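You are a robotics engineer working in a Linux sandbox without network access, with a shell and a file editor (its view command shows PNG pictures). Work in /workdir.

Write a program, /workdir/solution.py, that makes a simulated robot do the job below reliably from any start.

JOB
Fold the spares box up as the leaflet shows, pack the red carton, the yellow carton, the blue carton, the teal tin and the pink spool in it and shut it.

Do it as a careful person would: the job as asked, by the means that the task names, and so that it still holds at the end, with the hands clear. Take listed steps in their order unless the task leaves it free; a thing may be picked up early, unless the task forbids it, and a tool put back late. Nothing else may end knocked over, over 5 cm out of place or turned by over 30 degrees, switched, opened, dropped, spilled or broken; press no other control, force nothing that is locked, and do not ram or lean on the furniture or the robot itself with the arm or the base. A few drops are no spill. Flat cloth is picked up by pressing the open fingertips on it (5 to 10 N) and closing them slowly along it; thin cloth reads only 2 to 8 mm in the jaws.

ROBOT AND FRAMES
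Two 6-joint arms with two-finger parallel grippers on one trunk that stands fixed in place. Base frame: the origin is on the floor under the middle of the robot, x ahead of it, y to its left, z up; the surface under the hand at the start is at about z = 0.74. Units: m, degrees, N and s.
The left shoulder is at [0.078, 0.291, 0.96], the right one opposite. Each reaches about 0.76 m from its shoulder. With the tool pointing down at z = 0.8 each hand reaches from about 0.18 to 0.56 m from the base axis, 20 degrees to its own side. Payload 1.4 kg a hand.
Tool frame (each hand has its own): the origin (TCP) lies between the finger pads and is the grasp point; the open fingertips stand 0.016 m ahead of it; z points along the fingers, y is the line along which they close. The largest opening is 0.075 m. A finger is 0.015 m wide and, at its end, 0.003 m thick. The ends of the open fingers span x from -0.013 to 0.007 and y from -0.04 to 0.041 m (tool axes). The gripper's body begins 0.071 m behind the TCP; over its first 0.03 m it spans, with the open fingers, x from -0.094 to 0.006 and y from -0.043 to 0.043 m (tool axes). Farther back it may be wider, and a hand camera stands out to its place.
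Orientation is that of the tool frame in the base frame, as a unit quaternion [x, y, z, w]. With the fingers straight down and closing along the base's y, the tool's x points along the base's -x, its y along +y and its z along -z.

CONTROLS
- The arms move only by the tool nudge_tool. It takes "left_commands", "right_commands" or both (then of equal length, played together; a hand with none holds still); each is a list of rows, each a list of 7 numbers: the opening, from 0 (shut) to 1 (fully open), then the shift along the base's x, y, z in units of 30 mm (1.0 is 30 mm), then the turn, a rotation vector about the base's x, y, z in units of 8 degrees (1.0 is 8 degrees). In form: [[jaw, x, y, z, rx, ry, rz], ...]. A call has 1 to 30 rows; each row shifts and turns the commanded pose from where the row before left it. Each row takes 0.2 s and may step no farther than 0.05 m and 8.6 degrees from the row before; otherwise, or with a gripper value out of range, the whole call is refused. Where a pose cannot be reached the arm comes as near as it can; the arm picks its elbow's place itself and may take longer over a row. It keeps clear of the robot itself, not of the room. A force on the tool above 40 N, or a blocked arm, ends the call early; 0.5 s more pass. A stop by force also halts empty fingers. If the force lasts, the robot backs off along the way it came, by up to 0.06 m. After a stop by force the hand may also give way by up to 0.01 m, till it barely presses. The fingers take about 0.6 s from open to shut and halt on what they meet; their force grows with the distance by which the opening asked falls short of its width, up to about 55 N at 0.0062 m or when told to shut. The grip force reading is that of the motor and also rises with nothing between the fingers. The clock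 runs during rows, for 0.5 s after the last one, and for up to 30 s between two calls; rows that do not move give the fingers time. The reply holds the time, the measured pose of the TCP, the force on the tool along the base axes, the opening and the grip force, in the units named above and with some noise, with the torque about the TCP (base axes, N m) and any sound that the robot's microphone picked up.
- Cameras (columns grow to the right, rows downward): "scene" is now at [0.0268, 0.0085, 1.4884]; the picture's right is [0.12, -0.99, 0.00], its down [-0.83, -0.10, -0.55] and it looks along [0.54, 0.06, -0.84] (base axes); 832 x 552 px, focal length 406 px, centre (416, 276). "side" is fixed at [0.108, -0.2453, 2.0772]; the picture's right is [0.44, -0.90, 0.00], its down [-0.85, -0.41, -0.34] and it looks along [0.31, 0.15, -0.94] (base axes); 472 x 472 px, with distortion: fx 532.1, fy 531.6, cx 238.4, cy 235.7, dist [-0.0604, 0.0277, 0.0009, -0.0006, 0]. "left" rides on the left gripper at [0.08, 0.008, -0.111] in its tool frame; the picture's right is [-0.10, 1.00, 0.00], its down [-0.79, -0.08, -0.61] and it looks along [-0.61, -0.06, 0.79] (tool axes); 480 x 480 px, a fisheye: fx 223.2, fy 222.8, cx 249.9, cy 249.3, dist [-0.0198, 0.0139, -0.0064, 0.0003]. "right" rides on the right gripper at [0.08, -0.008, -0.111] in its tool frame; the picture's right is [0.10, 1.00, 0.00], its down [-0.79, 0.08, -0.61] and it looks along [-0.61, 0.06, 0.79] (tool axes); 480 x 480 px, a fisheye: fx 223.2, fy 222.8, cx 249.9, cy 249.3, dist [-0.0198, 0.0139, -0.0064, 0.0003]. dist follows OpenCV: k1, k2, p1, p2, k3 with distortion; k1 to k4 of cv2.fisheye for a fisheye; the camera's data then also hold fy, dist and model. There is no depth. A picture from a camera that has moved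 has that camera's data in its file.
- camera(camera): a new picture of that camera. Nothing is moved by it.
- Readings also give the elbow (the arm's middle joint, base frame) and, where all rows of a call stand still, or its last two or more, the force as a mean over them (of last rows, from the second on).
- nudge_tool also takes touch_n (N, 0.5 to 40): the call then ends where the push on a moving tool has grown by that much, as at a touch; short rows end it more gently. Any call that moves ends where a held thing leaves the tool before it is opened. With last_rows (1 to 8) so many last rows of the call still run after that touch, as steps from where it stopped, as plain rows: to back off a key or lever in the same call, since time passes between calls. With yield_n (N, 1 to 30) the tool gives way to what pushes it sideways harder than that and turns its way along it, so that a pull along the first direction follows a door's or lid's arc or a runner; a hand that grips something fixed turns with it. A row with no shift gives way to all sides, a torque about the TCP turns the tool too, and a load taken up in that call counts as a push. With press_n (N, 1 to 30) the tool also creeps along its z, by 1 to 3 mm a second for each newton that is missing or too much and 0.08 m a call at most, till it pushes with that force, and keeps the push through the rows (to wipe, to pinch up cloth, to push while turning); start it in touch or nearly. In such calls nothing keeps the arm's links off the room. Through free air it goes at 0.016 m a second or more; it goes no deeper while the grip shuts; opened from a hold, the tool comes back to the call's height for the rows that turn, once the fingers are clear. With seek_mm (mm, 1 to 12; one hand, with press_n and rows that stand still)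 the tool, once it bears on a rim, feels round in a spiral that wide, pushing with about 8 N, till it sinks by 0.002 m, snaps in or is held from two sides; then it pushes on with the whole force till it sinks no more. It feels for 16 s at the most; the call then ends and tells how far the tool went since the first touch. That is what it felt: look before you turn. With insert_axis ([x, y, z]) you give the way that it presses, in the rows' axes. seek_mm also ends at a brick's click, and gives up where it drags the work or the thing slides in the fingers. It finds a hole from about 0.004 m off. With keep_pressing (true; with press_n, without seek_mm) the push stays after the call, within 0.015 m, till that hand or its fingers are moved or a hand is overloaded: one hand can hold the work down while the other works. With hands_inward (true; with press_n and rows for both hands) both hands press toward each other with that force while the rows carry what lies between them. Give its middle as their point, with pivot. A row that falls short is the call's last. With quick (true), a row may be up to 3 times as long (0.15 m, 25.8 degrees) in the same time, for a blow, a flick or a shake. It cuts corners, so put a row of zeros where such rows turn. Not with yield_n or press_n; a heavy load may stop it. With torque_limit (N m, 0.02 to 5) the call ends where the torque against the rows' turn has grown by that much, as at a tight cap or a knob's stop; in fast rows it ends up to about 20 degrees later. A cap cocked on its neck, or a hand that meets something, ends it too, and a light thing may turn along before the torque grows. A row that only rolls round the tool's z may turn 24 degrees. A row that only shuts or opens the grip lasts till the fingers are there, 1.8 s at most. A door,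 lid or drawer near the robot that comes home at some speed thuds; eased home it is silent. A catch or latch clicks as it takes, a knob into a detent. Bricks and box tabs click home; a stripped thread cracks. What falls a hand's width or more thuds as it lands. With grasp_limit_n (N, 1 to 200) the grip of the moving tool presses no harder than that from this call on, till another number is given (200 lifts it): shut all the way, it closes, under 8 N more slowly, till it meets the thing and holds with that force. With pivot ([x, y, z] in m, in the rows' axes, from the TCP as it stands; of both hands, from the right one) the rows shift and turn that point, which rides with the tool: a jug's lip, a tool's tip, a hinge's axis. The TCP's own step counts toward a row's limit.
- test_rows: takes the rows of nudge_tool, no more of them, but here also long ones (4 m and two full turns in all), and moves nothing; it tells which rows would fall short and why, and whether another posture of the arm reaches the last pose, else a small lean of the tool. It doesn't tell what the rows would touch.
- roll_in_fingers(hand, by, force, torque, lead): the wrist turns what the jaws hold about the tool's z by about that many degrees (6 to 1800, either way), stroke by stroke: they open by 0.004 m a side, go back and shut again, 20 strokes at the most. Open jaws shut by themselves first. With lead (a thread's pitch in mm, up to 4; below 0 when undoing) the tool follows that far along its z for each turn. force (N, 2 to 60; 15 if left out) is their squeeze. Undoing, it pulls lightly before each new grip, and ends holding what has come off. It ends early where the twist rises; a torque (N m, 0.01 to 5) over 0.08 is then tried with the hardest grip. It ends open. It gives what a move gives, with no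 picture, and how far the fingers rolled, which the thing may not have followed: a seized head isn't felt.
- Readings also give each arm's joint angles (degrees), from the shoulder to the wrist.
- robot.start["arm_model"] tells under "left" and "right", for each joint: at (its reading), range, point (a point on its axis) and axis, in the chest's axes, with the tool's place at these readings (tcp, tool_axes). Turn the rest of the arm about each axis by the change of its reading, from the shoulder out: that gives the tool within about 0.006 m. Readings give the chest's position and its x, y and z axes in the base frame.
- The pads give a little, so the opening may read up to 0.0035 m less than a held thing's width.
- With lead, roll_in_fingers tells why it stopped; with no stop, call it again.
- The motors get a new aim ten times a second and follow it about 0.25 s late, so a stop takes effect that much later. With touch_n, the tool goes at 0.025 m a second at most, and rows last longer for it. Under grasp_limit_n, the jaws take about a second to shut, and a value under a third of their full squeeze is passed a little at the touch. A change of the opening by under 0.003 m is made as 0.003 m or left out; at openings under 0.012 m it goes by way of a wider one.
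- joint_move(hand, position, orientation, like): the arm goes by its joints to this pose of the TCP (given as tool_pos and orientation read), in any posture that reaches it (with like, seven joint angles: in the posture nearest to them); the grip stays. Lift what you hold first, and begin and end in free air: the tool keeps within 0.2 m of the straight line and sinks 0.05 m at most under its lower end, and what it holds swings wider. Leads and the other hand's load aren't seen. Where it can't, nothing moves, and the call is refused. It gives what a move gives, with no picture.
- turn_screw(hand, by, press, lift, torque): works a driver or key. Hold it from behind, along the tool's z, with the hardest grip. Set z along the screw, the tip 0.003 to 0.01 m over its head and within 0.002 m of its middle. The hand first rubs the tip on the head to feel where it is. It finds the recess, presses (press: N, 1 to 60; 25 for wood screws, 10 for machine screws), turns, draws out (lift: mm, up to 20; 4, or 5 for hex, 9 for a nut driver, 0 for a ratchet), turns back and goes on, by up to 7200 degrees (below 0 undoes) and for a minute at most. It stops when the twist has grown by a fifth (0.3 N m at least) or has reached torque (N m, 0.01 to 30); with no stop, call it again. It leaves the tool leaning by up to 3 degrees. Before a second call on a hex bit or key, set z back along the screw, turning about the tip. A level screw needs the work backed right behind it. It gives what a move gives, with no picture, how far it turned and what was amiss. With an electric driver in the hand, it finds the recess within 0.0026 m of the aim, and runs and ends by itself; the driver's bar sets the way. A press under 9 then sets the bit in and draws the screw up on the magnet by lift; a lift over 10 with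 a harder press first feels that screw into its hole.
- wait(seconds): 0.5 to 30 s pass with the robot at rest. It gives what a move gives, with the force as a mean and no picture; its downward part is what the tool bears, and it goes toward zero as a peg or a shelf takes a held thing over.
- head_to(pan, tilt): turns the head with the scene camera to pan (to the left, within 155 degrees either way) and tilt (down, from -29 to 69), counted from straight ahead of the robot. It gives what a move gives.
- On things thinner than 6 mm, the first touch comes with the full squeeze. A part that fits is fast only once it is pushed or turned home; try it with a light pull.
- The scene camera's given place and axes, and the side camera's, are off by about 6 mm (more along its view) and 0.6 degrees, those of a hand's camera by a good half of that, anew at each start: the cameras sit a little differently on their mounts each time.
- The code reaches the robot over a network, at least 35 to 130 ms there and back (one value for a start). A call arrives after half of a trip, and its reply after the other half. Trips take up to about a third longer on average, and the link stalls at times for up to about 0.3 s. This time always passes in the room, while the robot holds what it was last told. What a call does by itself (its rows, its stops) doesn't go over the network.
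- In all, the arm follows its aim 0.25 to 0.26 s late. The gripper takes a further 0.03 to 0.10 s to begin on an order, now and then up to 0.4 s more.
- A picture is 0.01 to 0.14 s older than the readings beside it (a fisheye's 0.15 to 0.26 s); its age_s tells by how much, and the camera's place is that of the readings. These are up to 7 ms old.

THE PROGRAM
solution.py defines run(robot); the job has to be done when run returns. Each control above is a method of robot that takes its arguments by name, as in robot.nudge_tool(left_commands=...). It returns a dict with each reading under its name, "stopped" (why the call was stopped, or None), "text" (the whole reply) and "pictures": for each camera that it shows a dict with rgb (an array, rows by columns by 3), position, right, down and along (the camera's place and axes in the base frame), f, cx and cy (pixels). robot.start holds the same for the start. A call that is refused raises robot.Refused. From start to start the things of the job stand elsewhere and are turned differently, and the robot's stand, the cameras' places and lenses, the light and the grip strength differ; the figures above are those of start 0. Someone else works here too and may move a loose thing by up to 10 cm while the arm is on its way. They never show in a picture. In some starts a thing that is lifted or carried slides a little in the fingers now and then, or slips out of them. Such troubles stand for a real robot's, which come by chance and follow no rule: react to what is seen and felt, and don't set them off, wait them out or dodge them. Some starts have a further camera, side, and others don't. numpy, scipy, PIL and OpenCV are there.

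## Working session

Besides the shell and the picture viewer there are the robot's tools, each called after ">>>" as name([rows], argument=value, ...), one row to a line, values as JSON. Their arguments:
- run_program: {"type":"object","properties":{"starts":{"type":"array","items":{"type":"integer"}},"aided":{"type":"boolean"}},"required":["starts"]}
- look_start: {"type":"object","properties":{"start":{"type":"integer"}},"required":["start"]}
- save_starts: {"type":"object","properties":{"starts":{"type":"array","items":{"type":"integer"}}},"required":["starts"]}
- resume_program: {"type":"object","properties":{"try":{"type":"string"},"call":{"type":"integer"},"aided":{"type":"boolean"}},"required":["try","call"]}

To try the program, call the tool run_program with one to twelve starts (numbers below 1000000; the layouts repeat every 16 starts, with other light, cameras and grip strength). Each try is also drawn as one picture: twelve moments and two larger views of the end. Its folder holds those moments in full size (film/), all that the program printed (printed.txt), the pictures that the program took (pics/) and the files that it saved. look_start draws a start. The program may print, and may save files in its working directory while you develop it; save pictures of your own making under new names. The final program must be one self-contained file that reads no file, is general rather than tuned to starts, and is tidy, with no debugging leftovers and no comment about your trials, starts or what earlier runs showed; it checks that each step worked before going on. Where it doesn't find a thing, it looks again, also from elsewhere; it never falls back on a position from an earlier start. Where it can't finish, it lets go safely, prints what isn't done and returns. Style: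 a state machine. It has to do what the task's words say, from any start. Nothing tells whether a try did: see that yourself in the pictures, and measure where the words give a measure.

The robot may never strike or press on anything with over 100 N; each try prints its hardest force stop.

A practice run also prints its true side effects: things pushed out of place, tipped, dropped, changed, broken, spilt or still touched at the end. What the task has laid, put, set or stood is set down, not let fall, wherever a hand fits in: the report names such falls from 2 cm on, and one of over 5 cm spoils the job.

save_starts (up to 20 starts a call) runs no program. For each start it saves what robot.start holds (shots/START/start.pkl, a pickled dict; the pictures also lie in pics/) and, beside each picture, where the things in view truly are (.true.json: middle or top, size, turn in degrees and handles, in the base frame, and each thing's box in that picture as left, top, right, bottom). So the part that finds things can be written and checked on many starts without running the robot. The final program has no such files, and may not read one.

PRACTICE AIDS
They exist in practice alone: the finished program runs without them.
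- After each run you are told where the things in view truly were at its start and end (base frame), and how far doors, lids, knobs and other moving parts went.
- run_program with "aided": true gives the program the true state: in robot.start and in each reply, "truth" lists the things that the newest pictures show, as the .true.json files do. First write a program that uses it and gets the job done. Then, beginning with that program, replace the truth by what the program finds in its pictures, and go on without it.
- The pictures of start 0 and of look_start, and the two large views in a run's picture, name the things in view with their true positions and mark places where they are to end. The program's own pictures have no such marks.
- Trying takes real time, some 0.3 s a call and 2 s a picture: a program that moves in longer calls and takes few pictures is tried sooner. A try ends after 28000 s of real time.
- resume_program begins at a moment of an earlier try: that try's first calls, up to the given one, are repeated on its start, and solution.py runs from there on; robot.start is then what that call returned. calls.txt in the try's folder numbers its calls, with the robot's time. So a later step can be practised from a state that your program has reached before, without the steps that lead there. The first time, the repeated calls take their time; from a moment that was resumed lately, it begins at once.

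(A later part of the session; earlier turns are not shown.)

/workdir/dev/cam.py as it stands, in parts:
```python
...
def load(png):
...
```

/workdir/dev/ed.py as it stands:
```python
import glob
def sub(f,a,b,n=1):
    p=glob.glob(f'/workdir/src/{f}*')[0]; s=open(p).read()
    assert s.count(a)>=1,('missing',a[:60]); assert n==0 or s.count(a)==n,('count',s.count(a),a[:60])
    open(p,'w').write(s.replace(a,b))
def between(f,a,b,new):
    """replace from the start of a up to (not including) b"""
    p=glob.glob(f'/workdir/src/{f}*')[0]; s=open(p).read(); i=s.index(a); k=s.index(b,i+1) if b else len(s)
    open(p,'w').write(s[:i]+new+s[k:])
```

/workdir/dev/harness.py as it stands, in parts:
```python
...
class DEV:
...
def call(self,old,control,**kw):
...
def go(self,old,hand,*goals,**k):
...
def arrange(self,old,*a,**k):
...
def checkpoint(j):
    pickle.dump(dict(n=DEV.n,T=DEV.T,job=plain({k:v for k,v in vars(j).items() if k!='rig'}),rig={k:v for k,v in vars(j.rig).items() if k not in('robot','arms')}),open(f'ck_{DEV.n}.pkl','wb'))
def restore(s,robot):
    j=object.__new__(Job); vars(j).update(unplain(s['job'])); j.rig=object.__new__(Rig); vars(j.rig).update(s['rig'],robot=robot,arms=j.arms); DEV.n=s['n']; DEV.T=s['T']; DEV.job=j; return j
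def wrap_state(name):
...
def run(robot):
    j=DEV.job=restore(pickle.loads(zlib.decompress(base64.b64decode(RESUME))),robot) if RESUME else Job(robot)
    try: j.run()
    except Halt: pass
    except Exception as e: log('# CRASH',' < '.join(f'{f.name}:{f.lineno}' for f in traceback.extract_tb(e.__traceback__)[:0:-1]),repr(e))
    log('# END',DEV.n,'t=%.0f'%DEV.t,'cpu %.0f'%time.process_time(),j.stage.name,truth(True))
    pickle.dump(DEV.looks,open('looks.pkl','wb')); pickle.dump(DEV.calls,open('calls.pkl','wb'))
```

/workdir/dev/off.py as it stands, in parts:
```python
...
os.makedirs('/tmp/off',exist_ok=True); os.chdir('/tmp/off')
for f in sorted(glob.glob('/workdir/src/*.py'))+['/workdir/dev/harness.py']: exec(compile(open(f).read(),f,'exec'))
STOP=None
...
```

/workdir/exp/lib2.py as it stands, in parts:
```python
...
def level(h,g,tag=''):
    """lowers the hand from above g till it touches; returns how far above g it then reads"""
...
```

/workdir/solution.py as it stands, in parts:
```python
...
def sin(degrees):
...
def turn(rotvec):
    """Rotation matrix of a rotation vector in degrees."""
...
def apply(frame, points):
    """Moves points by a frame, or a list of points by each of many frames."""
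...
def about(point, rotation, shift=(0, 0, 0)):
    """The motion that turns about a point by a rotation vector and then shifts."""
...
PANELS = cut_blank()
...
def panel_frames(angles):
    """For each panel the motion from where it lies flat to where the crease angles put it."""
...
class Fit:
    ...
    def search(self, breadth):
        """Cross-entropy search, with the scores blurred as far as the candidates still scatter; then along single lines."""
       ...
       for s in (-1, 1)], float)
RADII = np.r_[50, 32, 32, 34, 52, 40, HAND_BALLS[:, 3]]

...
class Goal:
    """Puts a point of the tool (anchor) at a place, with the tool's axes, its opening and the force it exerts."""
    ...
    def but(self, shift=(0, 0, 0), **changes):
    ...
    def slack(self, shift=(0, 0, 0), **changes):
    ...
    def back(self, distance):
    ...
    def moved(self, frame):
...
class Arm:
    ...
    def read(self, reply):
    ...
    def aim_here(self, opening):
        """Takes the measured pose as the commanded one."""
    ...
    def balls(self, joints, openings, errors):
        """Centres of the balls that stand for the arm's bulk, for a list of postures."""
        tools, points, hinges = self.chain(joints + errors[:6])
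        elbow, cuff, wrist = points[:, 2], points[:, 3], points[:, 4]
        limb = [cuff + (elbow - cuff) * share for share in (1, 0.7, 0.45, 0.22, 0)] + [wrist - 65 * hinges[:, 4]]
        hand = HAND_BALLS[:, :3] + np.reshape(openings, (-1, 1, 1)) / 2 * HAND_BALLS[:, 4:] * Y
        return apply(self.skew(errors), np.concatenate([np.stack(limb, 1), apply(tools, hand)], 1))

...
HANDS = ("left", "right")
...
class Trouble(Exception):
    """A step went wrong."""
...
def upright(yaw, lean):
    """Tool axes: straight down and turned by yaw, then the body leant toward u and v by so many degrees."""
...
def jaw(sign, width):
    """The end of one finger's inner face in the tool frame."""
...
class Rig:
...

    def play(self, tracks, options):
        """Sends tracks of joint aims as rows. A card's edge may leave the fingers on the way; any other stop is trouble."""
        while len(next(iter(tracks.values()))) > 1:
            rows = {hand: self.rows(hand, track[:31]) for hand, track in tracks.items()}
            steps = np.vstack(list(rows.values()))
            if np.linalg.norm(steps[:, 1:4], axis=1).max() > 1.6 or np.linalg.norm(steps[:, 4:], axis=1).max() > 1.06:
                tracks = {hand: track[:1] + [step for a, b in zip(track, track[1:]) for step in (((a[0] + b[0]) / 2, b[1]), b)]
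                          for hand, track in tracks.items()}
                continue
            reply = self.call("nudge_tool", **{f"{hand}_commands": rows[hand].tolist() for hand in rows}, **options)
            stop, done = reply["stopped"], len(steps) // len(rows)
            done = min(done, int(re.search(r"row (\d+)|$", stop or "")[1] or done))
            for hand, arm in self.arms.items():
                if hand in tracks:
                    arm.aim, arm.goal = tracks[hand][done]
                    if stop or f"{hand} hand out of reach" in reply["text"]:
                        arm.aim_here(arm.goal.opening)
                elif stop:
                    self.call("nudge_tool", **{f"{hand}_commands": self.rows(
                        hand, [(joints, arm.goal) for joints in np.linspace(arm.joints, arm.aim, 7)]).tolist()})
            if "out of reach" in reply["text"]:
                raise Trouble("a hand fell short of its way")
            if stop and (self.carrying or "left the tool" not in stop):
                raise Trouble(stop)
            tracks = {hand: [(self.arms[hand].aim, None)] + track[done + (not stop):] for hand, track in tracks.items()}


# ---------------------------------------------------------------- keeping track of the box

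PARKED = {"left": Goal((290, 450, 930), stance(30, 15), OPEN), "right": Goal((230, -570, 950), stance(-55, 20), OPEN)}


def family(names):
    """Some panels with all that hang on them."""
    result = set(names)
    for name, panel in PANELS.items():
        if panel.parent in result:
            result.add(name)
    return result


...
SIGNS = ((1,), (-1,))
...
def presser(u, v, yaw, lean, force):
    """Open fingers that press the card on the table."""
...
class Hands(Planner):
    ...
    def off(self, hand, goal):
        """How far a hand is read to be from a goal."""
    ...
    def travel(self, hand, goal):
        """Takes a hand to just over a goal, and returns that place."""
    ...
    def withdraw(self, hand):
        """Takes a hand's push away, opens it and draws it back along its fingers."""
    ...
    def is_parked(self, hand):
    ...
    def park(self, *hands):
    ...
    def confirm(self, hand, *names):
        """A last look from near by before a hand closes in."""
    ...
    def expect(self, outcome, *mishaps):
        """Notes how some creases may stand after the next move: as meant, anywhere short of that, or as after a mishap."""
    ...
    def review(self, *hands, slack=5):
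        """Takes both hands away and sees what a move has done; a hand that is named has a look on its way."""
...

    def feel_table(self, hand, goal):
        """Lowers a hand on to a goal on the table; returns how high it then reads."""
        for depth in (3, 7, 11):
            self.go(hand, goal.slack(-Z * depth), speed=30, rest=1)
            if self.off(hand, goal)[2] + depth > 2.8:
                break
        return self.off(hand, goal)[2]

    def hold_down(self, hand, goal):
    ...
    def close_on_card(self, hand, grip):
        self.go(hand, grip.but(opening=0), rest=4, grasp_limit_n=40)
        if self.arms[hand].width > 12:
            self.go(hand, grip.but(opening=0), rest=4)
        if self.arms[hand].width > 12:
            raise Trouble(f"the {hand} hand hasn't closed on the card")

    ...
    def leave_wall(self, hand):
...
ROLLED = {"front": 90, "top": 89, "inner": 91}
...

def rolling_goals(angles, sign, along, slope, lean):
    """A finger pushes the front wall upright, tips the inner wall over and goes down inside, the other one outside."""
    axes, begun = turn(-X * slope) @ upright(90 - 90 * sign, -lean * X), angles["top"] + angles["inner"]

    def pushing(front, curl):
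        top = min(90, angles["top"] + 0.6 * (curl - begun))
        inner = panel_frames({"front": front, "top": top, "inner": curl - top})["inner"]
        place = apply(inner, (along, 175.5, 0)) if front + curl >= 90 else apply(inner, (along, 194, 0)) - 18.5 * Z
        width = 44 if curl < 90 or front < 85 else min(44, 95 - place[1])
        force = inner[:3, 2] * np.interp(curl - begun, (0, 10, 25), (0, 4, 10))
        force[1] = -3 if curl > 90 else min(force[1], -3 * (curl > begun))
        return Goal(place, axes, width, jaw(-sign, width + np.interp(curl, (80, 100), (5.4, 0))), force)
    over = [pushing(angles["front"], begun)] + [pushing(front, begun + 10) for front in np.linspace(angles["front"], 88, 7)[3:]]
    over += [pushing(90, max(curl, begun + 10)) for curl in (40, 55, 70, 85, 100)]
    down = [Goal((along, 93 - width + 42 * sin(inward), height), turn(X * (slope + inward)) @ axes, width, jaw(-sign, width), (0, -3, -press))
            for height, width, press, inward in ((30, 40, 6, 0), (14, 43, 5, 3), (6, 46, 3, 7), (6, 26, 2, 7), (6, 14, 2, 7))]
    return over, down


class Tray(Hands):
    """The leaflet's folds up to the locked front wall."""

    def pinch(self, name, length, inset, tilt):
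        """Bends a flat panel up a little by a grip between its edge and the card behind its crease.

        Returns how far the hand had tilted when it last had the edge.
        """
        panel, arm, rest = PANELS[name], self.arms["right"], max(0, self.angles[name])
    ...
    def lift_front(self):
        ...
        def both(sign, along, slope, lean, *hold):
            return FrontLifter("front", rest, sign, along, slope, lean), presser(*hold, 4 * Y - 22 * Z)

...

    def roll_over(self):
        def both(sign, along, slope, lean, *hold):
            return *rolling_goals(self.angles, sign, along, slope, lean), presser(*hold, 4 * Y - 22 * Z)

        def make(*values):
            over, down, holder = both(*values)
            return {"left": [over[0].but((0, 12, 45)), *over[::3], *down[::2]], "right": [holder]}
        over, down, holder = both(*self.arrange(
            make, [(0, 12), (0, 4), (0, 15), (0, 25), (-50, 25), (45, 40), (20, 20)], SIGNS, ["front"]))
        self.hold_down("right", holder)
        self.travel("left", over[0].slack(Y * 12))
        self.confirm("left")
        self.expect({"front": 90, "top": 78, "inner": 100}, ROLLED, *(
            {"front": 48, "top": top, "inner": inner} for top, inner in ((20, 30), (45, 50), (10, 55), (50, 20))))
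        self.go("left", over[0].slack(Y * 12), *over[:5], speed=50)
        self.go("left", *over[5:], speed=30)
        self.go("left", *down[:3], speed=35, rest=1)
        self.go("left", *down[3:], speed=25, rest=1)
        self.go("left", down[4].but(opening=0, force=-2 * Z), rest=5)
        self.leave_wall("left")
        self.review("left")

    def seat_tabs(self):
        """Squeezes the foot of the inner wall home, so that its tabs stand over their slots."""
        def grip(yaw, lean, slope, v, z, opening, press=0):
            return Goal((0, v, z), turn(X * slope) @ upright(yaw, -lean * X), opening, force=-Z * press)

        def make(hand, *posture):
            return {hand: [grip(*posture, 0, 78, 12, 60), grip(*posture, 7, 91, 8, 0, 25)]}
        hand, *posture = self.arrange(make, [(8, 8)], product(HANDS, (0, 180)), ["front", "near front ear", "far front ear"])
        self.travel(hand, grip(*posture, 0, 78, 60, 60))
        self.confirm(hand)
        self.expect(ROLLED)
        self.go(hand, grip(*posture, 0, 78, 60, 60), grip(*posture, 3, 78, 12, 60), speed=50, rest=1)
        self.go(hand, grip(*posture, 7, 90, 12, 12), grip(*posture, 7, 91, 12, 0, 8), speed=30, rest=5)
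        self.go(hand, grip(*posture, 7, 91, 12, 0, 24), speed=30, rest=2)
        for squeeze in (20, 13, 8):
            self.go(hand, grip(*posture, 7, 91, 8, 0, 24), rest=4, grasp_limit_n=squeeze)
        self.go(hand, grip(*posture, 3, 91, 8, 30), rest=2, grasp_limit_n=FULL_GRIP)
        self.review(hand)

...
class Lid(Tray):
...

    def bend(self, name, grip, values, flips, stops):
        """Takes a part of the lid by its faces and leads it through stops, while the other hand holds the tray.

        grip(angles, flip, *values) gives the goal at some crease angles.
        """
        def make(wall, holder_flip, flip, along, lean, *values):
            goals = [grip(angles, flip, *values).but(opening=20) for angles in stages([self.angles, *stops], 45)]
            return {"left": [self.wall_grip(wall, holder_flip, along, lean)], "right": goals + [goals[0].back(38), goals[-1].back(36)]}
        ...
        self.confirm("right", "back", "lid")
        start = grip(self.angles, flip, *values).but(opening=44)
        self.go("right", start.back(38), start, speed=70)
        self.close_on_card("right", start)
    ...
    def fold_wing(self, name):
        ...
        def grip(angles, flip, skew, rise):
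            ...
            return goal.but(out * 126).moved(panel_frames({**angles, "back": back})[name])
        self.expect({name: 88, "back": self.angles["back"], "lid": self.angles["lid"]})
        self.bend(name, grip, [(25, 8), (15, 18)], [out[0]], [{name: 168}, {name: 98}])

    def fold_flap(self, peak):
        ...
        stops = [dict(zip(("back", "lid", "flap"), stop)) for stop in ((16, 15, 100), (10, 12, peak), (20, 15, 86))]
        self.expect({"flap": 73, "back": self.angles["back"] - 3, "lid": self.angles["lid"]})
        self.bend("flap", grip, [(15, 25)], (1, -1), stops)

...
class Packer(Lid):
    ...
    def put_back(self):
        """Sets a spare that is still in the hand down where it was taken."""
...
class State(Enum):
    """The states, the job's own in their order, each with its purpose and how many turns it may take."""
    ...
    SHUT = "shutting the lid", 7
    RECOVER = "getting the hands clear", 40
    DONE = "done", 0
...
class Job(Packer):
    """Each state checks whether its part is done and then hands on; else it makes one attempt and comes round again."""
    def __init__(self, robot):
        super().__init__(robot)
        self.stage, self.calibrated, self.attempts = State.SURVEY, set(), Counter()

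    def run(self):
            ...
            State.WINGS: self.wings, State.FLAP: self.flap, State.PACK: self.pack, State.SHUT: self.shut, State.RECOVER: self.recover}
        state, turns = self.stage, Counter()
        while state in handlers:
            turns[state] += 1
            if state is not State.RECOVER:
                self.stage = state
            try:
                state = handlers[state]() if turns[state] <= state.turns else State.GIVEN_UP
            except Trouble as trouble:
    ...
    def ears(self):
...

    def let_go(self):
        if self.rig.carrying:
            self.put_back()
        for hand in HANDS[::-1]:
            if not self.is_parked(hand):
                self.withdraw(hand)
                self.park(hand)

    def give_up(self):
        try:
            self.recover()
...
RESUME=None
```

```bash
cd /workdir && cat > /tmp/e1.py <<'E'
exec(open('/workdir/dev/ed.py').read())
# arm model
sub('e_','RADII = np.r_[50, 32, 32, 34, 52, 40,','RADII = np.r_[50, 75, 42, 36, 52, 40,')
sub('e_','''        limb = [cuff + (elbow - cuff) * share for share in (1, 0.7, 0.45, 0.22, 0)] + [wrist - 65 * hinges[:, 4]]
''','''        forearm = 0.94 * (elbow - cuff) + 0.23 * np.cross(hinges[:, 2], elbow - cuff)
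        limb = [elbow, *(cuff + forearm * share for share in (0.86, 0.53, 0.26, 0)), wrist - 65 * hinges[:, 4]]
''')
# stops
between('f_','    def play(self',None,'''    def play(self, tracks, options):
        """Sends tracks of joint aims as rows, and takes them up again after a harmless stop."""
        stops = 0
        while len(next(iter(tracks.values()))) > 1:
            rows = {hand: self.rows(hand, track[:31]) for hand, track in tracks.items()}
            steps = np.vstack(list(rows.values()))
            if np.linalg.norm(steps[:, 1:4], axis=1).max() > 1.6 or np.linalg.norm(steps[:, 4:], axis=1).max() > 1.06:
                tracks = {hand: track[:1] + [step for a, b in zip(track, track[1:]) for step in (((a[0] + b[0]) / 2, b[1]), b)]
                          for hand, track in tracks.items()}
                continue
            reply = self.call("nudge_tool", **{f"{hand}_commands": rows[hand].tolist() for hand in rows}, **options)
            stop, done = reply["stopped"], len(steps) // len(rows)
            done = min(done, int(re.search(r"row (\\d+)|$", stop or "")[1] or done))
            resting = {hand: (arm.aim, arm.goal) for hand, arm in self.arms.items() if hand not in tracks}
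            for hand, arm in self.arms.items():
                if hand in tracks:
                    arm.aim, arm.goal = tracks[hand][done]
                if stop or f"{hand} hand out of reach" in reply["text"]:
                    arm.aim_here(arm.goal.opening)
            if "out of reach" in reply["text"]:
                raise Trouble("a hand fell short of its way")
            if stop:
                stops += 1
                if stops > 3 or not self.is_harmless(stop, resting):
                    raise Trouble(stop)
                self.press_again(resting)
            tracks = {hand: [(self.arms[hand].aim, self.arms[hand].goal)] + track[done + (not stop):] for hand, track in tracks.items()}

    def is_harmless(self, stop, resting):
        """Whether a stop only tells that a card's edge has left the fingers, or of a jolt to a hand that holds the card down."""
        if "left the tool" in stop:
            return not self.carrying
        return any(f"({hand} hand)" in stop and goal.force[2] < -10 for hand, (_, goal) in resting.items())

    def press_again(self, resting):
        """Gives a resting hand back the push that a stop has taken from it."""
        for hand, (aim, goal) in resting.items():
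            if goal.force.any():
                self.play({hand: [(joints, goal) for joints in np.linspace(self.arms[hand].aim, aim, 9)]}, {})


''')
# roll-over
between('j_','def rolling_goals','class Tray','''class Roller:
    """Open jaws astride the front wall: the inner finger rolls the inner wall over, the outer one backs the front wall."""

    def __init__(self, angles, sign, along, slope, lean):
        self.front, self.top, self.begun = angles["front"], angles["top"], angles["top"] + angles["inner"]
        self.sign, self.along, self.slope, self.axes = sign, along, slope, upright(90 - 90 * sign, -lean * X)

    def tipping(self, front, curl):
        """The inner finger pushes the inner wall, which is curled over by some angle."""
        top = min(90, self.top + 0.6 * (curl - self.begun))
        inner = panel_frames({"front": front, "top": top, "inner": curl - top})["inner"]
        place = apply(inner, (self.along, 175.5, 0)) if front + curl >= 90 else apply(inner, (self.along, 194, 0)) - 18.5 * Z
        width = 44 if curl < 90 else 95 - place[1]
        force = inner[:3, 2] * np.interp(curl - self.begun, (0, 10, 25), (0, 4, 10))
        force[1] = -3 if curl > 90 else min(force[1], -3 * (curl > self.begun))
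        return Goal(place, turn(-X * self.slope) @ self.axes, width, jaw(-self.sign, width + np.interp(curl, (80, 100), (5.4, 0))), force)

    def backing(self, front, tilt, push, press=0):
        """The outer finger pushes the front wall itself."""
        goal = Goal((self.along, 93, 41), turn(-X * tilt) @ self.axes, 38, jaw(self.sign, 38), (0, -push, -press))
        return goal.moved(about(PANELS["front"].hinge, X * (front - 90)))

    def inside(self, height, width, press, inward=7):
        """The inner finger is down in the tray, leaning inward."""
        return Goal((self.along, 93 - width + 42 * sin(inward), height), turn(X * inward) @ self.axes, width,
                    jaw(-self.sign, width), (0, -3, -press))

    def over(self):
        """The way by which the front wall comes upright and the inner wall level."""
        if self.begun > 60:
            way = [self.backing(front, 17, push) for front, push in np.linspace((self.front, 0), (90, 6), 6)]
            return [way[0].back(40), way[0].but(Y * 8), *way, self.backing(90, 8, 5, 4), self.backing(90, 0, 4, 7)]
        return ([self.tipping(self.front, self.begun)]
                + [self.tipping(front, self.begun + 10) for front in np.linspace(self.front, 88, 7)[3:]]
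                + [self.tipping(90, max(curl, self.begun + 10)) for curl in (40, 55, 70, 85, 100)])


''')
between('j_','    def roll_over','    def seat_tabs','''    def roll_over(self):
        """Rolls the inner wall over the ears. The jaws close at its very foot, as higher up they would wedge it on the floor."""
        def both(sign, along, slope, lean, *hold):
            return Roller(self.angles, sign, along, slope, lean), presser(*hold, 3 * Y - 17 * Z)

        def make(*values):
            roller, holder = both(*values)
            over = roller.over()
            return {"left": [over[0].but((0, 12, 30)), *over[::3], roller.inside(5, 34, 8), roller.inside(6, 14, 2)], "right": [holder]}
        roller, holder = both(*self.arrange(
            make, [(0, 12), (0, 4), (0, 15), (0, 25), (-50, 25), (45, 40), (20, 20)], SIGNS, ["front"]))
        over, inside = roller.over(), roller.inside
        self.hold_down("right", holder)
        self.travel("left", over[0].slack(Y * 12))
        self.confirm("left")
        self.expect({"front": 90, "top": 72, "inner": 107}, ROLLED, *(
            {"front": 51, "top": top, "inner": inner} for top, inner in ((20, 20), (50, 20), (50, 48))))
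        self.go("left", over[0].slack(Y * 12), *over[:5], speed=50)
        self.go("left", *over[5:], speed=30)
        self.go("left", inside(30, 37, 7, 0), inside(14, 34, 6, 0), speed=35)
        for width in (35, 38, 40):
            self.sink("left", inside(5, width, 6))
            self.go("left", inside(6, 26, 3), inside(6, 14, 2), speed=25, rest=1)
            for _ in range(2):
                self.go("left", inside(6, 14, 2).but(opening=0, force=-2 * Z), rest=3)
            if self.arms["left"].width < 12:
                break
        self.leave_wall("left")
        self.review("left")

''')
sub('j_','presser(*hold, 4 * Y - 22 * Z)','presser(*hold, 4 * Y - 20 * Z)')
sub('i_','''    def feel_table(''','''    def sink(self, hand, goal):
        """Takes a hand down to a goal, pushing the harder the more it is held back."""
        depth = 0
        for _ in range(3):
            self.go(hand, goal.but(-Z * depth), speed=35, rest=1)
            if self.off(hand, goal)[2] < 3:
                break
            depth = min(depth + 1.5 * self.off(hand, goal)[2], 20)

    def feel_table(''')
# expectation after arranging
sub('k_','def bend(self, name, grip, values, flips, stops):','def bend(self, grip, values, flips, stops, outcome):')
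sub('k_','''        start = grip(self.angles, flip, *values).but(opening=44)
''','''        self.expect({"back": self.angles["back"], "lid": self.angles["lid"], **outcome})
        start = grip(self.angles, flip, *values).but(opening=44)
''')
sub('k_','''        self.expect({name: 88, "back": self.angles["back"], "lid": self.angles["lid"]})
        self.bend(name, grip, [(25, 8), (15, 18)], [out[0]], [{name: 168}, {name: 98}])''','''        self.bend(grip, [(25, 8), (15, 18)], [out[0]], [{name: 168}, {name: 98}], {name: 88})''')
sub('k_','''        self.expect({"flap": 73, "back": self.angles["back"] - 3, "lid": self.angles["lid"]})
        self.bend("flap", grip, [(15, 25)], (1, -1), stops)''','''        self.bend(grip, [(15, 25)], (1, -1), stops, {"flap": 73})''')
sub('i_','''        if self.arms[hand].width > 12:
            raise Trouble(f"the {hand} hand hasn't closed on the card")''','''        if not 0.8 < self.arms[hand].width < 12:
            raise Trouble(f"the {hand} hand hasn't closed on the card")''')
between('m_','    def let_go','    def give_up','''    def let_go(self):
        """Frees both hands; after a failed attempt the other one goes first."""
        if self.rig.carrying:
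            self.put_back()
        for hand in HANDS if self.turns[State.RECOVER] % 2 == 0 else HANDS[::-1]:
            if not self.is_parked(hand):
                self.withdraw(hand)
                self.park(hand)

''')
sub('m_','self.stage, self.calibrated, self.attempts = State.SURVEY, set(), Counter()','self.stage, self.calibrated, self.turns, self.attempts = State.SURVEY, set(), Counter(), Counter()')
sub('m_','''        state, turns = self.stage, Counter()
        while state in handlers:
            turns[state] += 1
            if state is not State.RECOVER:
                self.stage = state
            try:
                state = handlers[state]() if turns[state] <= state.turns else State.GIVEN_UP''','''        state = self.stage
        while state in handlers:
            self.turns[state] += 1
            if state is not State.RECOVER:
                self.stage, self.turns[State.RECOVER] = state, 0
            try:
                state = handlers[state]() if self.turns[state] <= state.turns else State.GIVEN_UP''')
sub('m_','"getting the hands clear", 40','"getting the hands clear", 4')
p='/workdir/dev/harness.py'; s=open(p).read()
s=s.replace('''    j=DEV.job=restore(pickle.loads(zlib.decompress(base64.b64decode(RESUME))),robot) if RESUME else Job(robot)
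''','''    def unlike(s): return sum(np.abs(np.subtract(t['centre'],s['T'][t['name']].get('centre',t['centre']))).sum() for t in robot.start['truth'] if t['name'] in s['T'] and 'centre' in t) if 'truth' in robot.start else abs(s.get('t',0)-robot.start.get('time_s',0))
    j=DEV.job=restore(min(pickle.loads(zlib.decompress(base64.b64decode(RESUME))),key=unlike),robot) if RESUME else Job(robot)
''').replace("DEV.T=s['T']; DEV.job=j; return j","DEV.T=s['T']; DEV.job=j; j.turns=Counter(); return j").replace("pickle.dump(dict(n=DEV.n,","pickle.dump(dict(n=DEV.n,t=DEV.t,")
open(p,'w').write(s)
E
python3 /tmp/e1.py && cat > mk.py <<'E'
#!/usr/bin/env python3
# mk.py final | mk.py [stop=HANDLER] [RUN:START:CALL ...]  -> solution.py
import sys,glob,base64,zlib,pickle
a=sys.argv[1:]
s=''.join(open(f).read() for f in sorted(glob.glob('/workdir/src/*.py')))
if a!=['final']:
    stop=a.pop(0)[5:] if a and a[0].startswith('stop=') else None
    cks=[pickle.load(open('/workdir/runs/%03d_start%d/ck_%d.pkl'%tuple(map(int,x.split(':'))),'rb')) for x in a]
    r=base64.b64encode(zlib.compress(pickle.dumps(cks))).decode() if a else None
    s+=open('/workdir/dev/harness.py').read()+f'\nSTOP={stop!r}\nRESUME={r!r}\n'
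open('/workdir/solution.py','w').write(s); compile(s,'s','exec')
E
cat dev/fakeall.sh
dev/fakeall.sh 13 2 2>&1 | tail; grep "^=\|^# [TEC]" /tmp/off/fake13.txt | cut -c1-150
```

```text
#!/bin/bash
cd /workdir; L=${@:-0 1 2 3 4 5 6 7 8 9 10 11 12 13 14 15}
echo $L | tr ' ' '\n' | xargs -P2 -I{} sh -c 'python3 dev/fake.py {} 2>&1 | tail -2 | cut -c1-200 | tr "\n" " "; echo' | sort -n
Trouble while folding the ears in: the right hand hasn't closed on the card 13 [452 -198] EARS calls 82 t=234 cpu 23 
Trouble while raising the sides: the right hand hasn't closed on the card 2 [495 -96] SIDES calls 44 t=123 cpu 3 
= pinch near side 0.0/0 [-1 0 0] at [452 -198 -12]  
= sweep_side near side 3.3/0 [left -1 2 18 21 20 -25 -64 35] at [452 -198 -12]  
= pinch far side 1.1/0 [-1 12 4] at [452 -198 -12]  
= sweep_side far side 4.3/0 [right 1 -1 5 23 30 24 -64 37] at [452 -198 -12]  
= carry 0.0/0 [right near side -1 0 8] at [452 -198 -12]  moved
# TROUBLE the right hand hasn't closed on the card close_on_card<take_wall<carry<arrange<arrange<fold_ear
```

```bash
cd /workdir && cat dev/fake.py
```

```text
# kinematic dry run of the planning: fake.py LAYOUT...
exec(open('/workdir/dev/off.py').read())
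class Fake:
    class Refused(Exception): pass
    def __init__(s,n):
        s.start=pickle.load(open(f'/workdir/shots/{n}/start.pkl','rb')); s.T=pickle.load(open(f'/workdir/shots/{n}/T.pkl','rb'))
        s.r={k:v for k,v in s.start.items() if k!='pictures'}; s.r.update(text='',stopped=None); s.r.pop('truth',0)
    def nudge_tool(s,**k):
        for h in HANDS:
            for row in k.get(h+'_commands',[]):
                s.r[h+'_tool_pos']=np.array(s.r[h+'_tool_pos'])+.03*np.array(row[1:4])
                s.r[h+'_orientation']=(Rotation.from_rotvec(8*np.array(row[4:]),degrees=True)*Rotation.from_quat(s.r[h+'_orientation'])).as_quat()
                s.r[h+'_grip_width']=row[0]*.075+.007*(11<k.get('grasp_limit_n',0)<15); s.r[h+'_grip_force']=10; s.r['time_s']+=.2
        s.r['time_s']+=.7; return dict(s.r)
def fr(t): return pose(turn(Z*(t['yaw']+180)),(*1000*np.array(t['centre'][:2]),TABLE_Z))
def ffb(j):
    T=j.rig.robot.T; j.box=fr(T['spares box']); t=j.table=object.__new__(Table); t.edge=j.box[0,3]-220; t.left=j.box[1,3]+440; t.right=j.box[1,3]-170
    t.distance=j.box[0,3]+200-(40+4.*np.indices(Table.SIZE)[0]); y=-800+4.*np.indices(Table.SIZE)[1]; e=excess(abs(y-j.box[1,3])-210)
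    t.distance=np.where(e>0,np.hypot(excess(t.distance),e),t.distance)
    j.spares={n:Sighting(fr(T[n]),s.size) for n,s in SPARES.items()}
Job.find_flat_box=ffb
def fsp(j):
    for n in j.packed: j.spares[n]=Sighting(slid(j.box,*SPARES[n].slot[:2],90),SPARES[n].size)
Job.find_spares=fsp; Job.view=Job.close_look=Job.check_hold=lambda *a:None
Job.look=lambda j,v=(),g=({},),s=0,h=0:j.angles.update(g[0])
def fcal(j,h,s): j.arms[h].errors=RND.normal(0,.6,18)*Arm.ERROR_SPREAD; return True
Job.calibrate=fcal
_pt=Job.press_tabs
def pt(j): _pt(j); j.rig.clicks=2
Job.press_tabs=pt
def checkpoint(j): pickle.dump(dict(n=0,T={},job=plain({k:v for k,v in vars(j).items() if k!='rig'}),rig={}),open(f'/tmp/off/ck_{n}_{j.stage.name}.pkl','wb')) if (n,j.stage) not in SEEN and not SEEN.add((n,j.stage)) else 0
SEEN=set()
def rec(j): raise Halt
Job.recover=rec
@patch(Planner)
def route(self,old,hand,goal):
    t=time.process_time(); r=old(hand,goal); t=time.process_time()-t
    if t>1: log('  slow route %.1f'%t,sys._getframe(3).f_code.co_name,sys._getframe(4).f_code.co_name)
    return r
for n in map(int,sys.argv[1:]):
    RND=np.random.default_rng(n); LOG=open(f'/tmp/off/fake{n}.txt','w'); DEV.n=0; t0=time.process_time()
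    def log(*a): print(*a,file=LOG,flush=True)
    j=DEV.job=Job(Fake(n))
    try: j.run()
    except Halt: pass
    print(n,I(fr(j.rig.robot.T['spares box'])[:2,3]),j.stage.name,'calls',DEV.n,'t=%.0f cpu %.0f'%(DEV.t,time.process_time()-t0),flush=True)
```

```bash
cd /workdir && sed -i "s/s.r\[h+'_grip_width'\]=row\[0\]\*.075+/s.r[h+'_grip_width']=max(.002,row[0]*.075)+/" dev/fake.py && grep -c "max(.002" dev/fake.py && grep -c "class Roller" src/j_tray.py && dev/fakeall.sh 13 2 2>&1 | tail; grep "^=\|^# [TEC]" /tmp/off/fake13.txt | cut -c1-150 | tail -18
```

```text
1
1
The box is folded, packed and shut. 2 [495 -96] SHUT calls 446 t=1293 cpu 125 
Trouble while folding the wings: the hands find no room for the next step 13 [452 -198] WINGS calls 310 t=942 cpu 107 
= sweep_side near side 3.3/0 [left -1 2 18 21 20 -25 -64 35] at [452 -198 -12]  
= pinch far side 1.1/0 [-1 12 4] at [452 -198 -12]  
= sweep_side far side 4.3/0 [right 1 -1 5 23 30 24 -64 37] at [452 -198 -12]  
= fold_ear far side 0.1/0 [1 1 70 0 -6 120 -49 18] at [426 -176 -24]  moved
= fold_ear near side 3.5/0 [-1 0 65 -7 -2 123 -41 19] at [426 -176 -24]  
= fold_ear near side 0.6/0 [1 1 67 -1 8 127 -66 28] at [426 -176 -24]  
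= fold_ear far side 4.3/0 [1 0 65 -7 -66 172 -27 34] at [371 -182 -23]  moved
= fold_ear far side 0.8/0 [-1 1 70 -5 -54 173 -52 37] at [371 -182 -23]  
= fold_ear near side 1.9/0 [-1 1 71 15 68 172 -66 34] at [415 -142 18]  moved
= pinch inner 3.5/2 [-1 -13 -8] at [415 -142 18] {'rthings': 2} 
= lift_front front 0.4/0 [1 1 18 3 1 -37 53 34] at [415 -142 18]  
= roll_over front 0.6/0 [1 0 0 7 -6 -60 57 36] at [415 -142 18]  
= seat_tabs front 0.0/0 [left 0 8] at [415 -142 18]  
= press_tabs front 0.0/0 [left -90 8] at [415 -142 18]  
= raise_lid back 0.4/0 [1 50 23 34 1] at [415 -82 1]  moved
= bend back 0.1/0 [near side -1 1 18 9 23 19] at [440 -79 -39]  moved
= bend back 132.0/14 [near side -1 -1 20 8 1 15] at [509 -87 -55] {'rbody': 14} moved
# TROUBLE the hands find no room for the next step arrange<arrange<bend<fold_wing
```

```bash
cd /workdir && ./mk.py stop=lid 71:2:331 71:3:350 71:3:370 71:11:419 && ls -la solution.py
```

```text
-rw-r--r-- 1 agent agent 273292 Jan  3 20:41 solution.py
```

>>> resume_program(try="071_start2", call=331, aided=true)

```text
start 2: the program ran to its end; ended at 773 s after 0 calls; force stops 0; side effects: none; picture: runs/072_start2/film.png
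truly, at the start (base frame, m): spares box middle [0.495, -0.096, 0.741], turned -175.0 degrees; red carton middle [0.392, 0.19, 0.751], turned -72.0 degrees; spares box inside top [0.495, -0.098, 0.743], turned -175.0 degrees; yellow carton middle [0.468, 0.182, 0.751], turned -104.0 degrees; blue carton middle [0.556, 0.165, 0.751], turned -125.0 degrees; teal tin middle [0.44, 0.273, 0.751], turned -89.0 degrees; pink spool middle [0.574, 0.274, 0.748], turned -110.0 degrees; spares box right front ear middle [0.359, 0.01, 0.741], turned to -0.0 degrees (shut 90.0, open 0.0); spares box right side middle [0.369, -0.107, 0.741], turned to 0.0 degrees (shut 90.0, open 0.0); spares box right back ear middle [0.379, -0.222, 0.741], turned to 0.0 degrees (shut 90.0, open 0.0); spares box front wall middle [0.485, 0.02, 0.741], turned to -0.0 degrees (shut 90.0, open 0.0); spares box wall top middle [0.482, 0.048, 0.741], turned to -0.0 degrees (shut 90.0, open 0.0); spares box inner wall middle [0.48, 0.075, 0.741], turned to 0.0 degrees (shut 90.0, open 0.0); spares box back wall middle [0.505, -0.212, 0.741], turned to -0.0 degrees (shut 90.0, open 0.0); spares box right lid wing middle [0.399, -0.336, 0.741], turned to 0.0 degrees (shut 90.0, open 0.0); spares box left front ear middle [0.61, 0.032, 0.741], turned to -0.0 degrees (shut 90.0, open 0.0)
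truly, at the end (base frame, m): spares box middle [0.484, -0.197, 0.742], turned -166.0 degrees; red carton middle [0.392, 0.19, 0.751], turned -72.0 degrees; spares box inside top [0.485, -0.199, 0.743], turned -166.0 degrees; yellow carton middle [0.468, 0.182, 0.751], turned -104.0 degrees; blue carton middle [0.556, 0.165, 0.751], turned -125.0 degrees; teal tin middle [0.44, 0.273, 0.751], turned -89.0 degrees; pink spool middle [0.574, 0.274, 0.748], turned -110.0 degrees; spares box right lid wing middle [0.429, -0.45, 0.742], turned to 0.0 degrees (shut 90.0, open 0.0); spares box right back ear middle [0.434, -0.303, 0.767], turned to 86.0 degrees (shut 90.0, open 0.0); spares box lid flap middle [0.567, -0.521, 0.742], turned to 0.0 degrees (shut 90.0, open 0.0); spares box lid middle [0.541, -0.418, 0.742], turned to -0.0 degrees (shut 90.0, open 0.0); spares box right side middle [0.385, -0.223, 0.766], turned to 87.7 degrees (shut 90.0, open 0.0); spares box back wall middle [0.513, -0.31, 0.742], turned to 0.0 degrees (shut 90.0, open 0.0)
truly, parts that move: spares box right front ear turns from 90 (shut) to 0 (open) degrees: -0 at the start, -78.9 to 157.6 on the way, 85 at the end; spares box right side turns from 90 (shut) to 0 (open) degrees: 0 at the start, 0 to 161.4 on the way, 87.7 at the end; spares box right back ear turns from 90 (shut) to 0 (open) degrees: 0 at the start, -75.9 to 161.7 on the way, 86 at the end; spares box front wall turns from 90 (shut) to 0 (open) degrees: -0 at the start, -1.3 to 85.1 on the way, 38.7 at the end; spares box wall top turns from 90 (shut) to 0 (open) degrees: -0 at the start, -0.3 to 11 on the way, 0.5 at the end; spares box inner wall turns from 90 (shut) to 0 (open) degrees: 0 at the start, 0 to 36.9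 on the way, 14.2 at the end; spares box back wall turns from 90 (shut) to 0 (open) degrees: -0 at the start, -0.8 to 0.3 on the way, 0 at the end; spares box right lid wing turns from 90 (shut) to 0 (open) degrees: 0 at the start, 0 to 0 on the way, 0 at the end
```

>>> resume_program(try="071_start3", call=370, aided=true)

```text
start 3: the program ran to its end; ended at 848 s after 0 calls; force stops 0; side effects: none; picture: runs/073_start3/film.png
truly, at the start (base frame, m): spares box middle [0.398, -0.147, 0.741], turned 167.0 degrees; red carton middle [0.271, 0.109, 0.751], turned -90.0 degrees; spares box inside top [0.398, -0.149, 0.743], turned 167.0 degrees; yellow carton middle [0.364, 0.141, 0.751], turned -80.0 degrees; blue carton middle [0.513, 0.09, 0.751], turned -108.0 degrees; teal tin middle [0.359, 0.225, 0.751], turned -117.0 degrees; pink spool middle [0.44, 0.189, 0.748], turned -122.0 degrees; spares box right side middle [0.275, -0.118, 0.741], turned to 0.0 degrees (shut 90.0, open 0.0); spares box inner wall middle [0.438, 0.019, 0.741], turned to 0.0 degrees (shut 90.0, open 0.0); spares box right front ear middle [0.303, -0.004, 0.741], turned to -0.0 degrees (shut 90.0, open 0.0); spares box wall top middle [0.432, -0.007, 0.741], turned to -0.0 degrees (shut 90.0, open 0.0); spares box right back ear middle [0.249, -0.231, 0.741], turned to 0.0 degrees (shut 90.0, open 0.0); spares box front wall middle [0.425, -0.034, 0.741], turned to -0.0 degrees (shut 90.0, open 0.0); spares box back wall middle [0.371, -0.26, 0.741], turned to -0.0 degrees (shut 90.0, open 0.0); spares box right lid wing middle [0.231, -0.345, 0.741], turned to 0.0 degrees (shut 90.0, open 0.0); spares box left front ear middle [0.548, -0.062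, 0.741], turned to -0.0 degrees (shut 90.0, open 0.0)
truly, at the end (base frame, m): spares box middle [0.398, -0.148, 0.742], turned -164.0 degrees; red carton middle [0.271, 0.109, 0.751], turned -90.0 degrees; spares box inside top [0.399, -0.15, 0.743], turned -164.0 degrees; yellow carton middle [0.364, 0.141, 0.751], turned -80.0 degrees; blue carton middle [0.513, 0.09, 0.751], turned -108.0 degrees; teal tin middle [0.359, 0.225, 0.751], turned -117.0 degrees; pink spool middle [0.44, 0.189, 0.748], turned -122.0 degrees; spares box right lid wing middle [0.35, -0.402, 0.742], turned to 0.0 degrees (shut 90.0, open 0.0); spares box lid flap middle [0.49, -0.469, 0.742], turned to 0.0 degrees (shut 90.0, open 0.0); spares box lid middle [0.461, -0.367, 0.741], turned to 0.0 degrees (shut 90.0, open 0.0); spares box right back ear middle [0.352, -0.256, 0.766], turned to 85.4 degrees (shut 90.0, open 0.0); spares box back wall middle [0.43, -0.26, 0.742], turned to -0.0 degrees (shut 90.0, open 0.0); spares box right side middle [0.3, -0.176, 0.766], turned to 89.8 degrees (shut 90.0, open 0.0)
truly, parts that move: spares box right side turns from 90 (shut) to 0 (open) degrees: 0 at the start, 0 to 161.2 on the way, 89.8 at the end; spares box inner wall turns from 90 (shut) to 0 (open) degrees: 0 at the start, 0 to 36.9 on the way, 18.8 at the end; spares box right front ear turns from 90 (shut) to 0 (open) degrees: -0 at the start, -78.9 to 156.9 on the way, 87.2 at the end; spares box wall top turns from 90 (shut) to 0 (open) degrees: -0 at the start, -0.2 to 76.1 on the way, 50.6 at the end; spares box right back ear turns from 90 (shut) to 0 (open) degrees: 0 at the start, -78.9 to 159.2 on the way, 85.4 at the end; spares box front wall turns from 90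 (shut) to 0 (open) degrees: -0 at the start, -3.1 to 90.6 on the way, 51.8 at the end; spares box back wall turns from 90 (shut) to 0 (open) degrees: -0 at the start, -1.1 to 0.7 on the way, -0 at the end; spares box right lid wing turns from 90 (shut) to 0 (open) degrees: 0 at the start, 0 to 0 on the way, 0 at the end
```

```bash
cd /workdir; for d in $(ls -d runs/07[2-9]*); do echo == $d; ls $d | grep -v ck_ | tr '\n' ' '; grep -v "plan \|rise+\|hold_down+3\|take_wall\|close_on\|settle" $d/log.txt | cut -c1-170 | head -50; done
```

```text
== runs/072_start2
calls.pkl calls.txt film film.png log.txt looks.pkl pics printed.txt solution.py # CRASH checkpoint:2293 < new:2299 < run:2046 PicklingError("Can't pickle <enum 'State'>: import of module '<run_path>' failed")
# END 331 t=0 cpu 1 FRONT_WALL BEn=86 IW=14 FW=39 FEf=84 Sf=86 FEn=85 Sn=88 BEf=83 box=[484 -197 14]
== runs/073_start3
calls.pkl calls.txt film film.png log.txt looks.pkl pics printed.txt solution.py # CRASH checkpoint:2293 < new:2299 < run:2046 PicklingError("Can't pickle <enum 'State'>: import of module '<run_path>' failed")
# END 370 t=0 cpu 1 ROLL_OVER BEn=85 BEf=82 WT=51 IW=19 FW=52 FEf=87 Sf=89 FEn=87 Sn=90 box=[398 -148 16]
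```

```bash
cd /workdir && sed -i "s/if k!='rig'}),rig={k:v/if k not in('rig','turns')}),rig={k:v/" dev/harness.py && sed -i "s/if k!='rig'})/if k not in('rig','turns')})/" dev/fake.py && ./mk.py stop=lid 71:2:331 71:3:350 71:3:370 71:11:419 && grep -c "not in('rig','turns')" solution.py
```

```text
1
```

>>> resume_program(try="071_start2", call=331, aided=true)

```text
start 2: the program ran to its end; ended at 1223 s after 162 calls; force stops 1, the hardest at 40 N; side effects: none; picture: runs/074_start2/film.png
truly, at the start (base frame, m): spares box middle [0.495, -0.096, 0.741], turned -175.0 degrees; red carton middle [0.392, 0.19, 0.751], turned -72.0 degrees; spares box inside top [0.495, -0.098, 0.743], turned -175.0 degrees; yellow carton middle [0.468, 0.182, 0.751], turned -104.0 degrees; blue carton middle [0.556, 0.165, 0.751], turned -125.0 degrees; teal tin middle [0.44, 0.273, 0.751], turned -89.0 degrees; pink spool middle [0.574, 0.274, 0.748], turned -110.0 degrees; spares box right front ear middle [0.359, 0.01, 0.741], turned to -0.0 degrees (shut 90.0, open 0.0); spares box right side middle [0.369, -0.107, 0.741], turned to 0.0 degrees (shut 90.0, open 0.0); spares box right back ear middle [0.379, -0.222, 0.741], turned to 0.0 degrees (shut 90.0, open 0.0); spares box front wall middle [0.485, 0.02, 0.741], turned to -0.0 degrees (shut 90.0, open 0.0); spares box wall top middle [0.482, 0.048, 0.741], turned to -0.0 degrees (shut 90.0, open 0.0); spares box inner wall middle [0.48, 0.075, 0.741], turned to 0.0 degrees (shut 90.0, open 0.0); spares box back wall middle [0.505, -0.212, 0.741], turned to -0.0 degrees (shut 90.0, open 0.0); spares box right lid wing middle [0.399, -0.336, 0.741], turned to 0.0 degrees (shut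 90.0, open 0.0); spares box left front ear middle [0.61, 0.032, 0.741], turned to -0.0 degrees (shut 90.0, open 0.0)
truly, at the end (base frame, m): spares box middle [0.395, -0.147, 0.742], turned -173.0 degrees; red carton middle [0.392, 0.19, 0.751], turned -72.0 degrees; spares box inside top [0.395, -0.149, 0.743], turned -173.0 degrees; yellow carton middle [0.468, 0.182, 0.751], turned -104.0 degrees; blue carton middle [0.556, 0.165, 0.751], turned -125.0 degrees; teal tin middle [0.44, 0.273, 0.751], turned -89.0 degrees; pink spool middle [0.574, 0.274, 0.748], turned -110.0 degrees; spares box right lid wing middle [0.309, -0.391, 0.742], turned to 0.0 degrees (shut 90.0, open 0.0); spares box lid flap middle [0.437, -0.479, 0.742], turned to 0.0 degrees (shut 90.0, open 0.0); spares box lid middle [0.424, -0.373, 0.742], turned to -0.0 degrees (shut 90.0, open 0.0); spares box right back ear middle [0.333, -0.246, 0.766], turned to 85.9 degrees (shut 90.0, open 0.0); spares box back wall middle [0.41, -0.263, 0.742], turned to 0.0 degrees (shut 90.0, open 0.0); spares box left lid wing middle [0.539, -0.361, 0.742], turned to 0.1 degrees (shut 90.0, open 0.0)
truly, parts that move: spares box right front ear turns from 90 (shut) to 0 (open) degrees: -0 at the start, -0 to 93.9 on the way, 86.6 at the end; spares box right side turns from 90 (shut) to 0 (open) degrees: 0 at the start, 0 to 90.4 on the way, 89 at the end; spares box right back ear turns from 90 (shut) to 0 (open) degrees: 0 at the start, 0 to 86 on the way, 85.9 at the end; spares box front wall turns from 90 (shut) to 0 (open) degrees: -0 at the start, -0 to 90.6 on the way, 52.3 at the end; spares box wall top turns from 90 (shut) to 0 (open) degrees: -0 at the start, -0 to 97.6 on the way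, 53.3 at the end; spares box inner wall turns from 90 (shut) to 0 (open) degrees: 0 at the start, 0 to 111.4 on the way, 63.6 at the end; spares box back wall turns from 90 (shut) to 0 (open) degrees: -0 at the start, -0.2 to 1.6 on the way, 0 at the end; spares box right lid wing turns from 90 (shut) to 0 (open) degrees: 0 at the start, 0 to 0 on the way, 0 at the end
Not done: rolling the inner wall over, locking the tabs, raising the lid, folding the wings, folding the flap, packing the spares, shutting the lid
```

>>> resume_program(try="071_start3", call=370, aided=true)

```text
start 3: the program ran to its end; ended at 947 s after 42 calls; force stops 1, the hardest at 40 N; side effects: none; picture: runs/075_start3/film.png
truly, at the start (base frame, m): spares box middle [0.398, -0.147, 0.741], turned 167.0 degrees; red carton middle [0.271, 0.109, 0.751], turned -90.0 degrees; spares box inside top [0.398, -0.149, 0.743], turned 167.0 degrees; yellow carton middle [0.364, 0.141, 0.751], turned -80.0 degrees; blue carton middle [0.513, 0.09, 0.751], turned -108.0 degrees; teal tin middle [0.359, 0.225, 0.751], turned -117.0 degrees; pink spool middle [0.44, 0.189, 0.748], turned -122.0 degrees; spares box right side middle [0.275, -0.118, 0.741], turned to 0.0 degrees (shut 90.0, open 0.0); spares box inner wall middle [0.438, 0.019, 0.741], turned to 0.0 degrees (shut 90.0, open 0.0); spares box right front ear middle [0.303, -0.004, 0.741], turned to -0.0 degrees (shut 90.0, open 0.0); spares box wall top middle [0.432, -0.007, 0.741], turned to -0.0 degrees (shut 90.0, open 0.0); spares box right back ear middle [0.249, -0.231, 0.741], turned to 0.0 degrees (shut 90.0, open 0.0); spares box front wall middle [0.425, -0.034, 0.741], turned to -0.0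 degrees (shut 90.0, open 0.0); spares box back wall middle [0.371, -0.26, 0.741], turned to -0.0 degrees (shut 90.0, open 0.0); spares box right lid wing middle [0.231, -0.345, 0.741], turned to 0.0 degrees (shut 90.0, open 0.0); spares box left front ear middle [0.548, -0.062, 0.741], turned to -0.0 degrees (shut 90.0, open 0.0)
truly, at the end (base frame, m): spares box middle [0.404, -0.16, 0.742], turned -165.0 degrees; red carton middle [0.271, 0.109, 0.751], turned -90.0 degrees; spares box inside top [0.404, -0.162, 0.743], turned -165.0 degrees; yellow carton middle [0.364, 0.141, 0.751], turned -80.0 degrees; blue carton middle [0.513, 0.09, 0.751], turned -108.0 degrees; teal tin middle [0.359, 0.225, 0.751], turned -117.0 degrees; pink spool middle [0.44, 0.189, 0.748], turned -122.0 degrees; spares box right lid wing middle [0.351, -0.412, 0.742], turned to 0.0 degrees (shut 90.0, open 0.0); spares box lid flap middle [0.49, -0.483, 0.742], turned to 0.0 degrees (shut 90.0, open 0.0); spares box lid middle [0.462, -0.38, 0.741], turned to 0.0 degrees (shut 90.0, open 0.0); spares box right back ear middle [0.356, -0.266, 0.766], turned to 85.1 degrees (shut 90.0, open 0.0); spares box back wall middle [0.434, -0.272, 0.742], turned to -0.0 degrees (shut 90.0, open 0.0); spares box right side middle [0.306, -0.186, 0.766], turned to 89.9 degrees (shut 90.0, open 0.0)
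truly, parts that move: spares box right side turns from 90 (shut) to 0 (open) degrees: 0 at the start, 0 to 90 on the way, 89.9 at the end; spares box inner wall turns from 90 (shut) to 0 (open) degrees: 0 at the start, 0 to 111.5 on the way, 97.6 at the end; spares box right front ear turns from 90 (shut) to 0 (open) degrees: -0 at the start, -0 to 91.1 on the way, 89.6 at the end; spares box wall top turns from 90 (shut) to 0 (open) degrees: -0 at the start, -0 to 97.9 on the way, 81.5 at the end; spares box right back ear turns from 90 (shut) to 0 (open) degrees: 0 at the start, 0 to 85.4 on the way, 85.1 at the end; spares box front wall turns from 90 (shut) to 0 (open) degrees: -0 at the start, -0 to 90.6 on the way, 89.5 at the end; spares box back wall turns from 90 (shut) to 0 (open) degrees: -0 at the start, -0 to 2.4 on the way, -0 at the end; spares box right lid wing turns from 90 (shut) to 0 (open) degrees: 0 at the start, 0 to 0 on the way, 0 at the end
```

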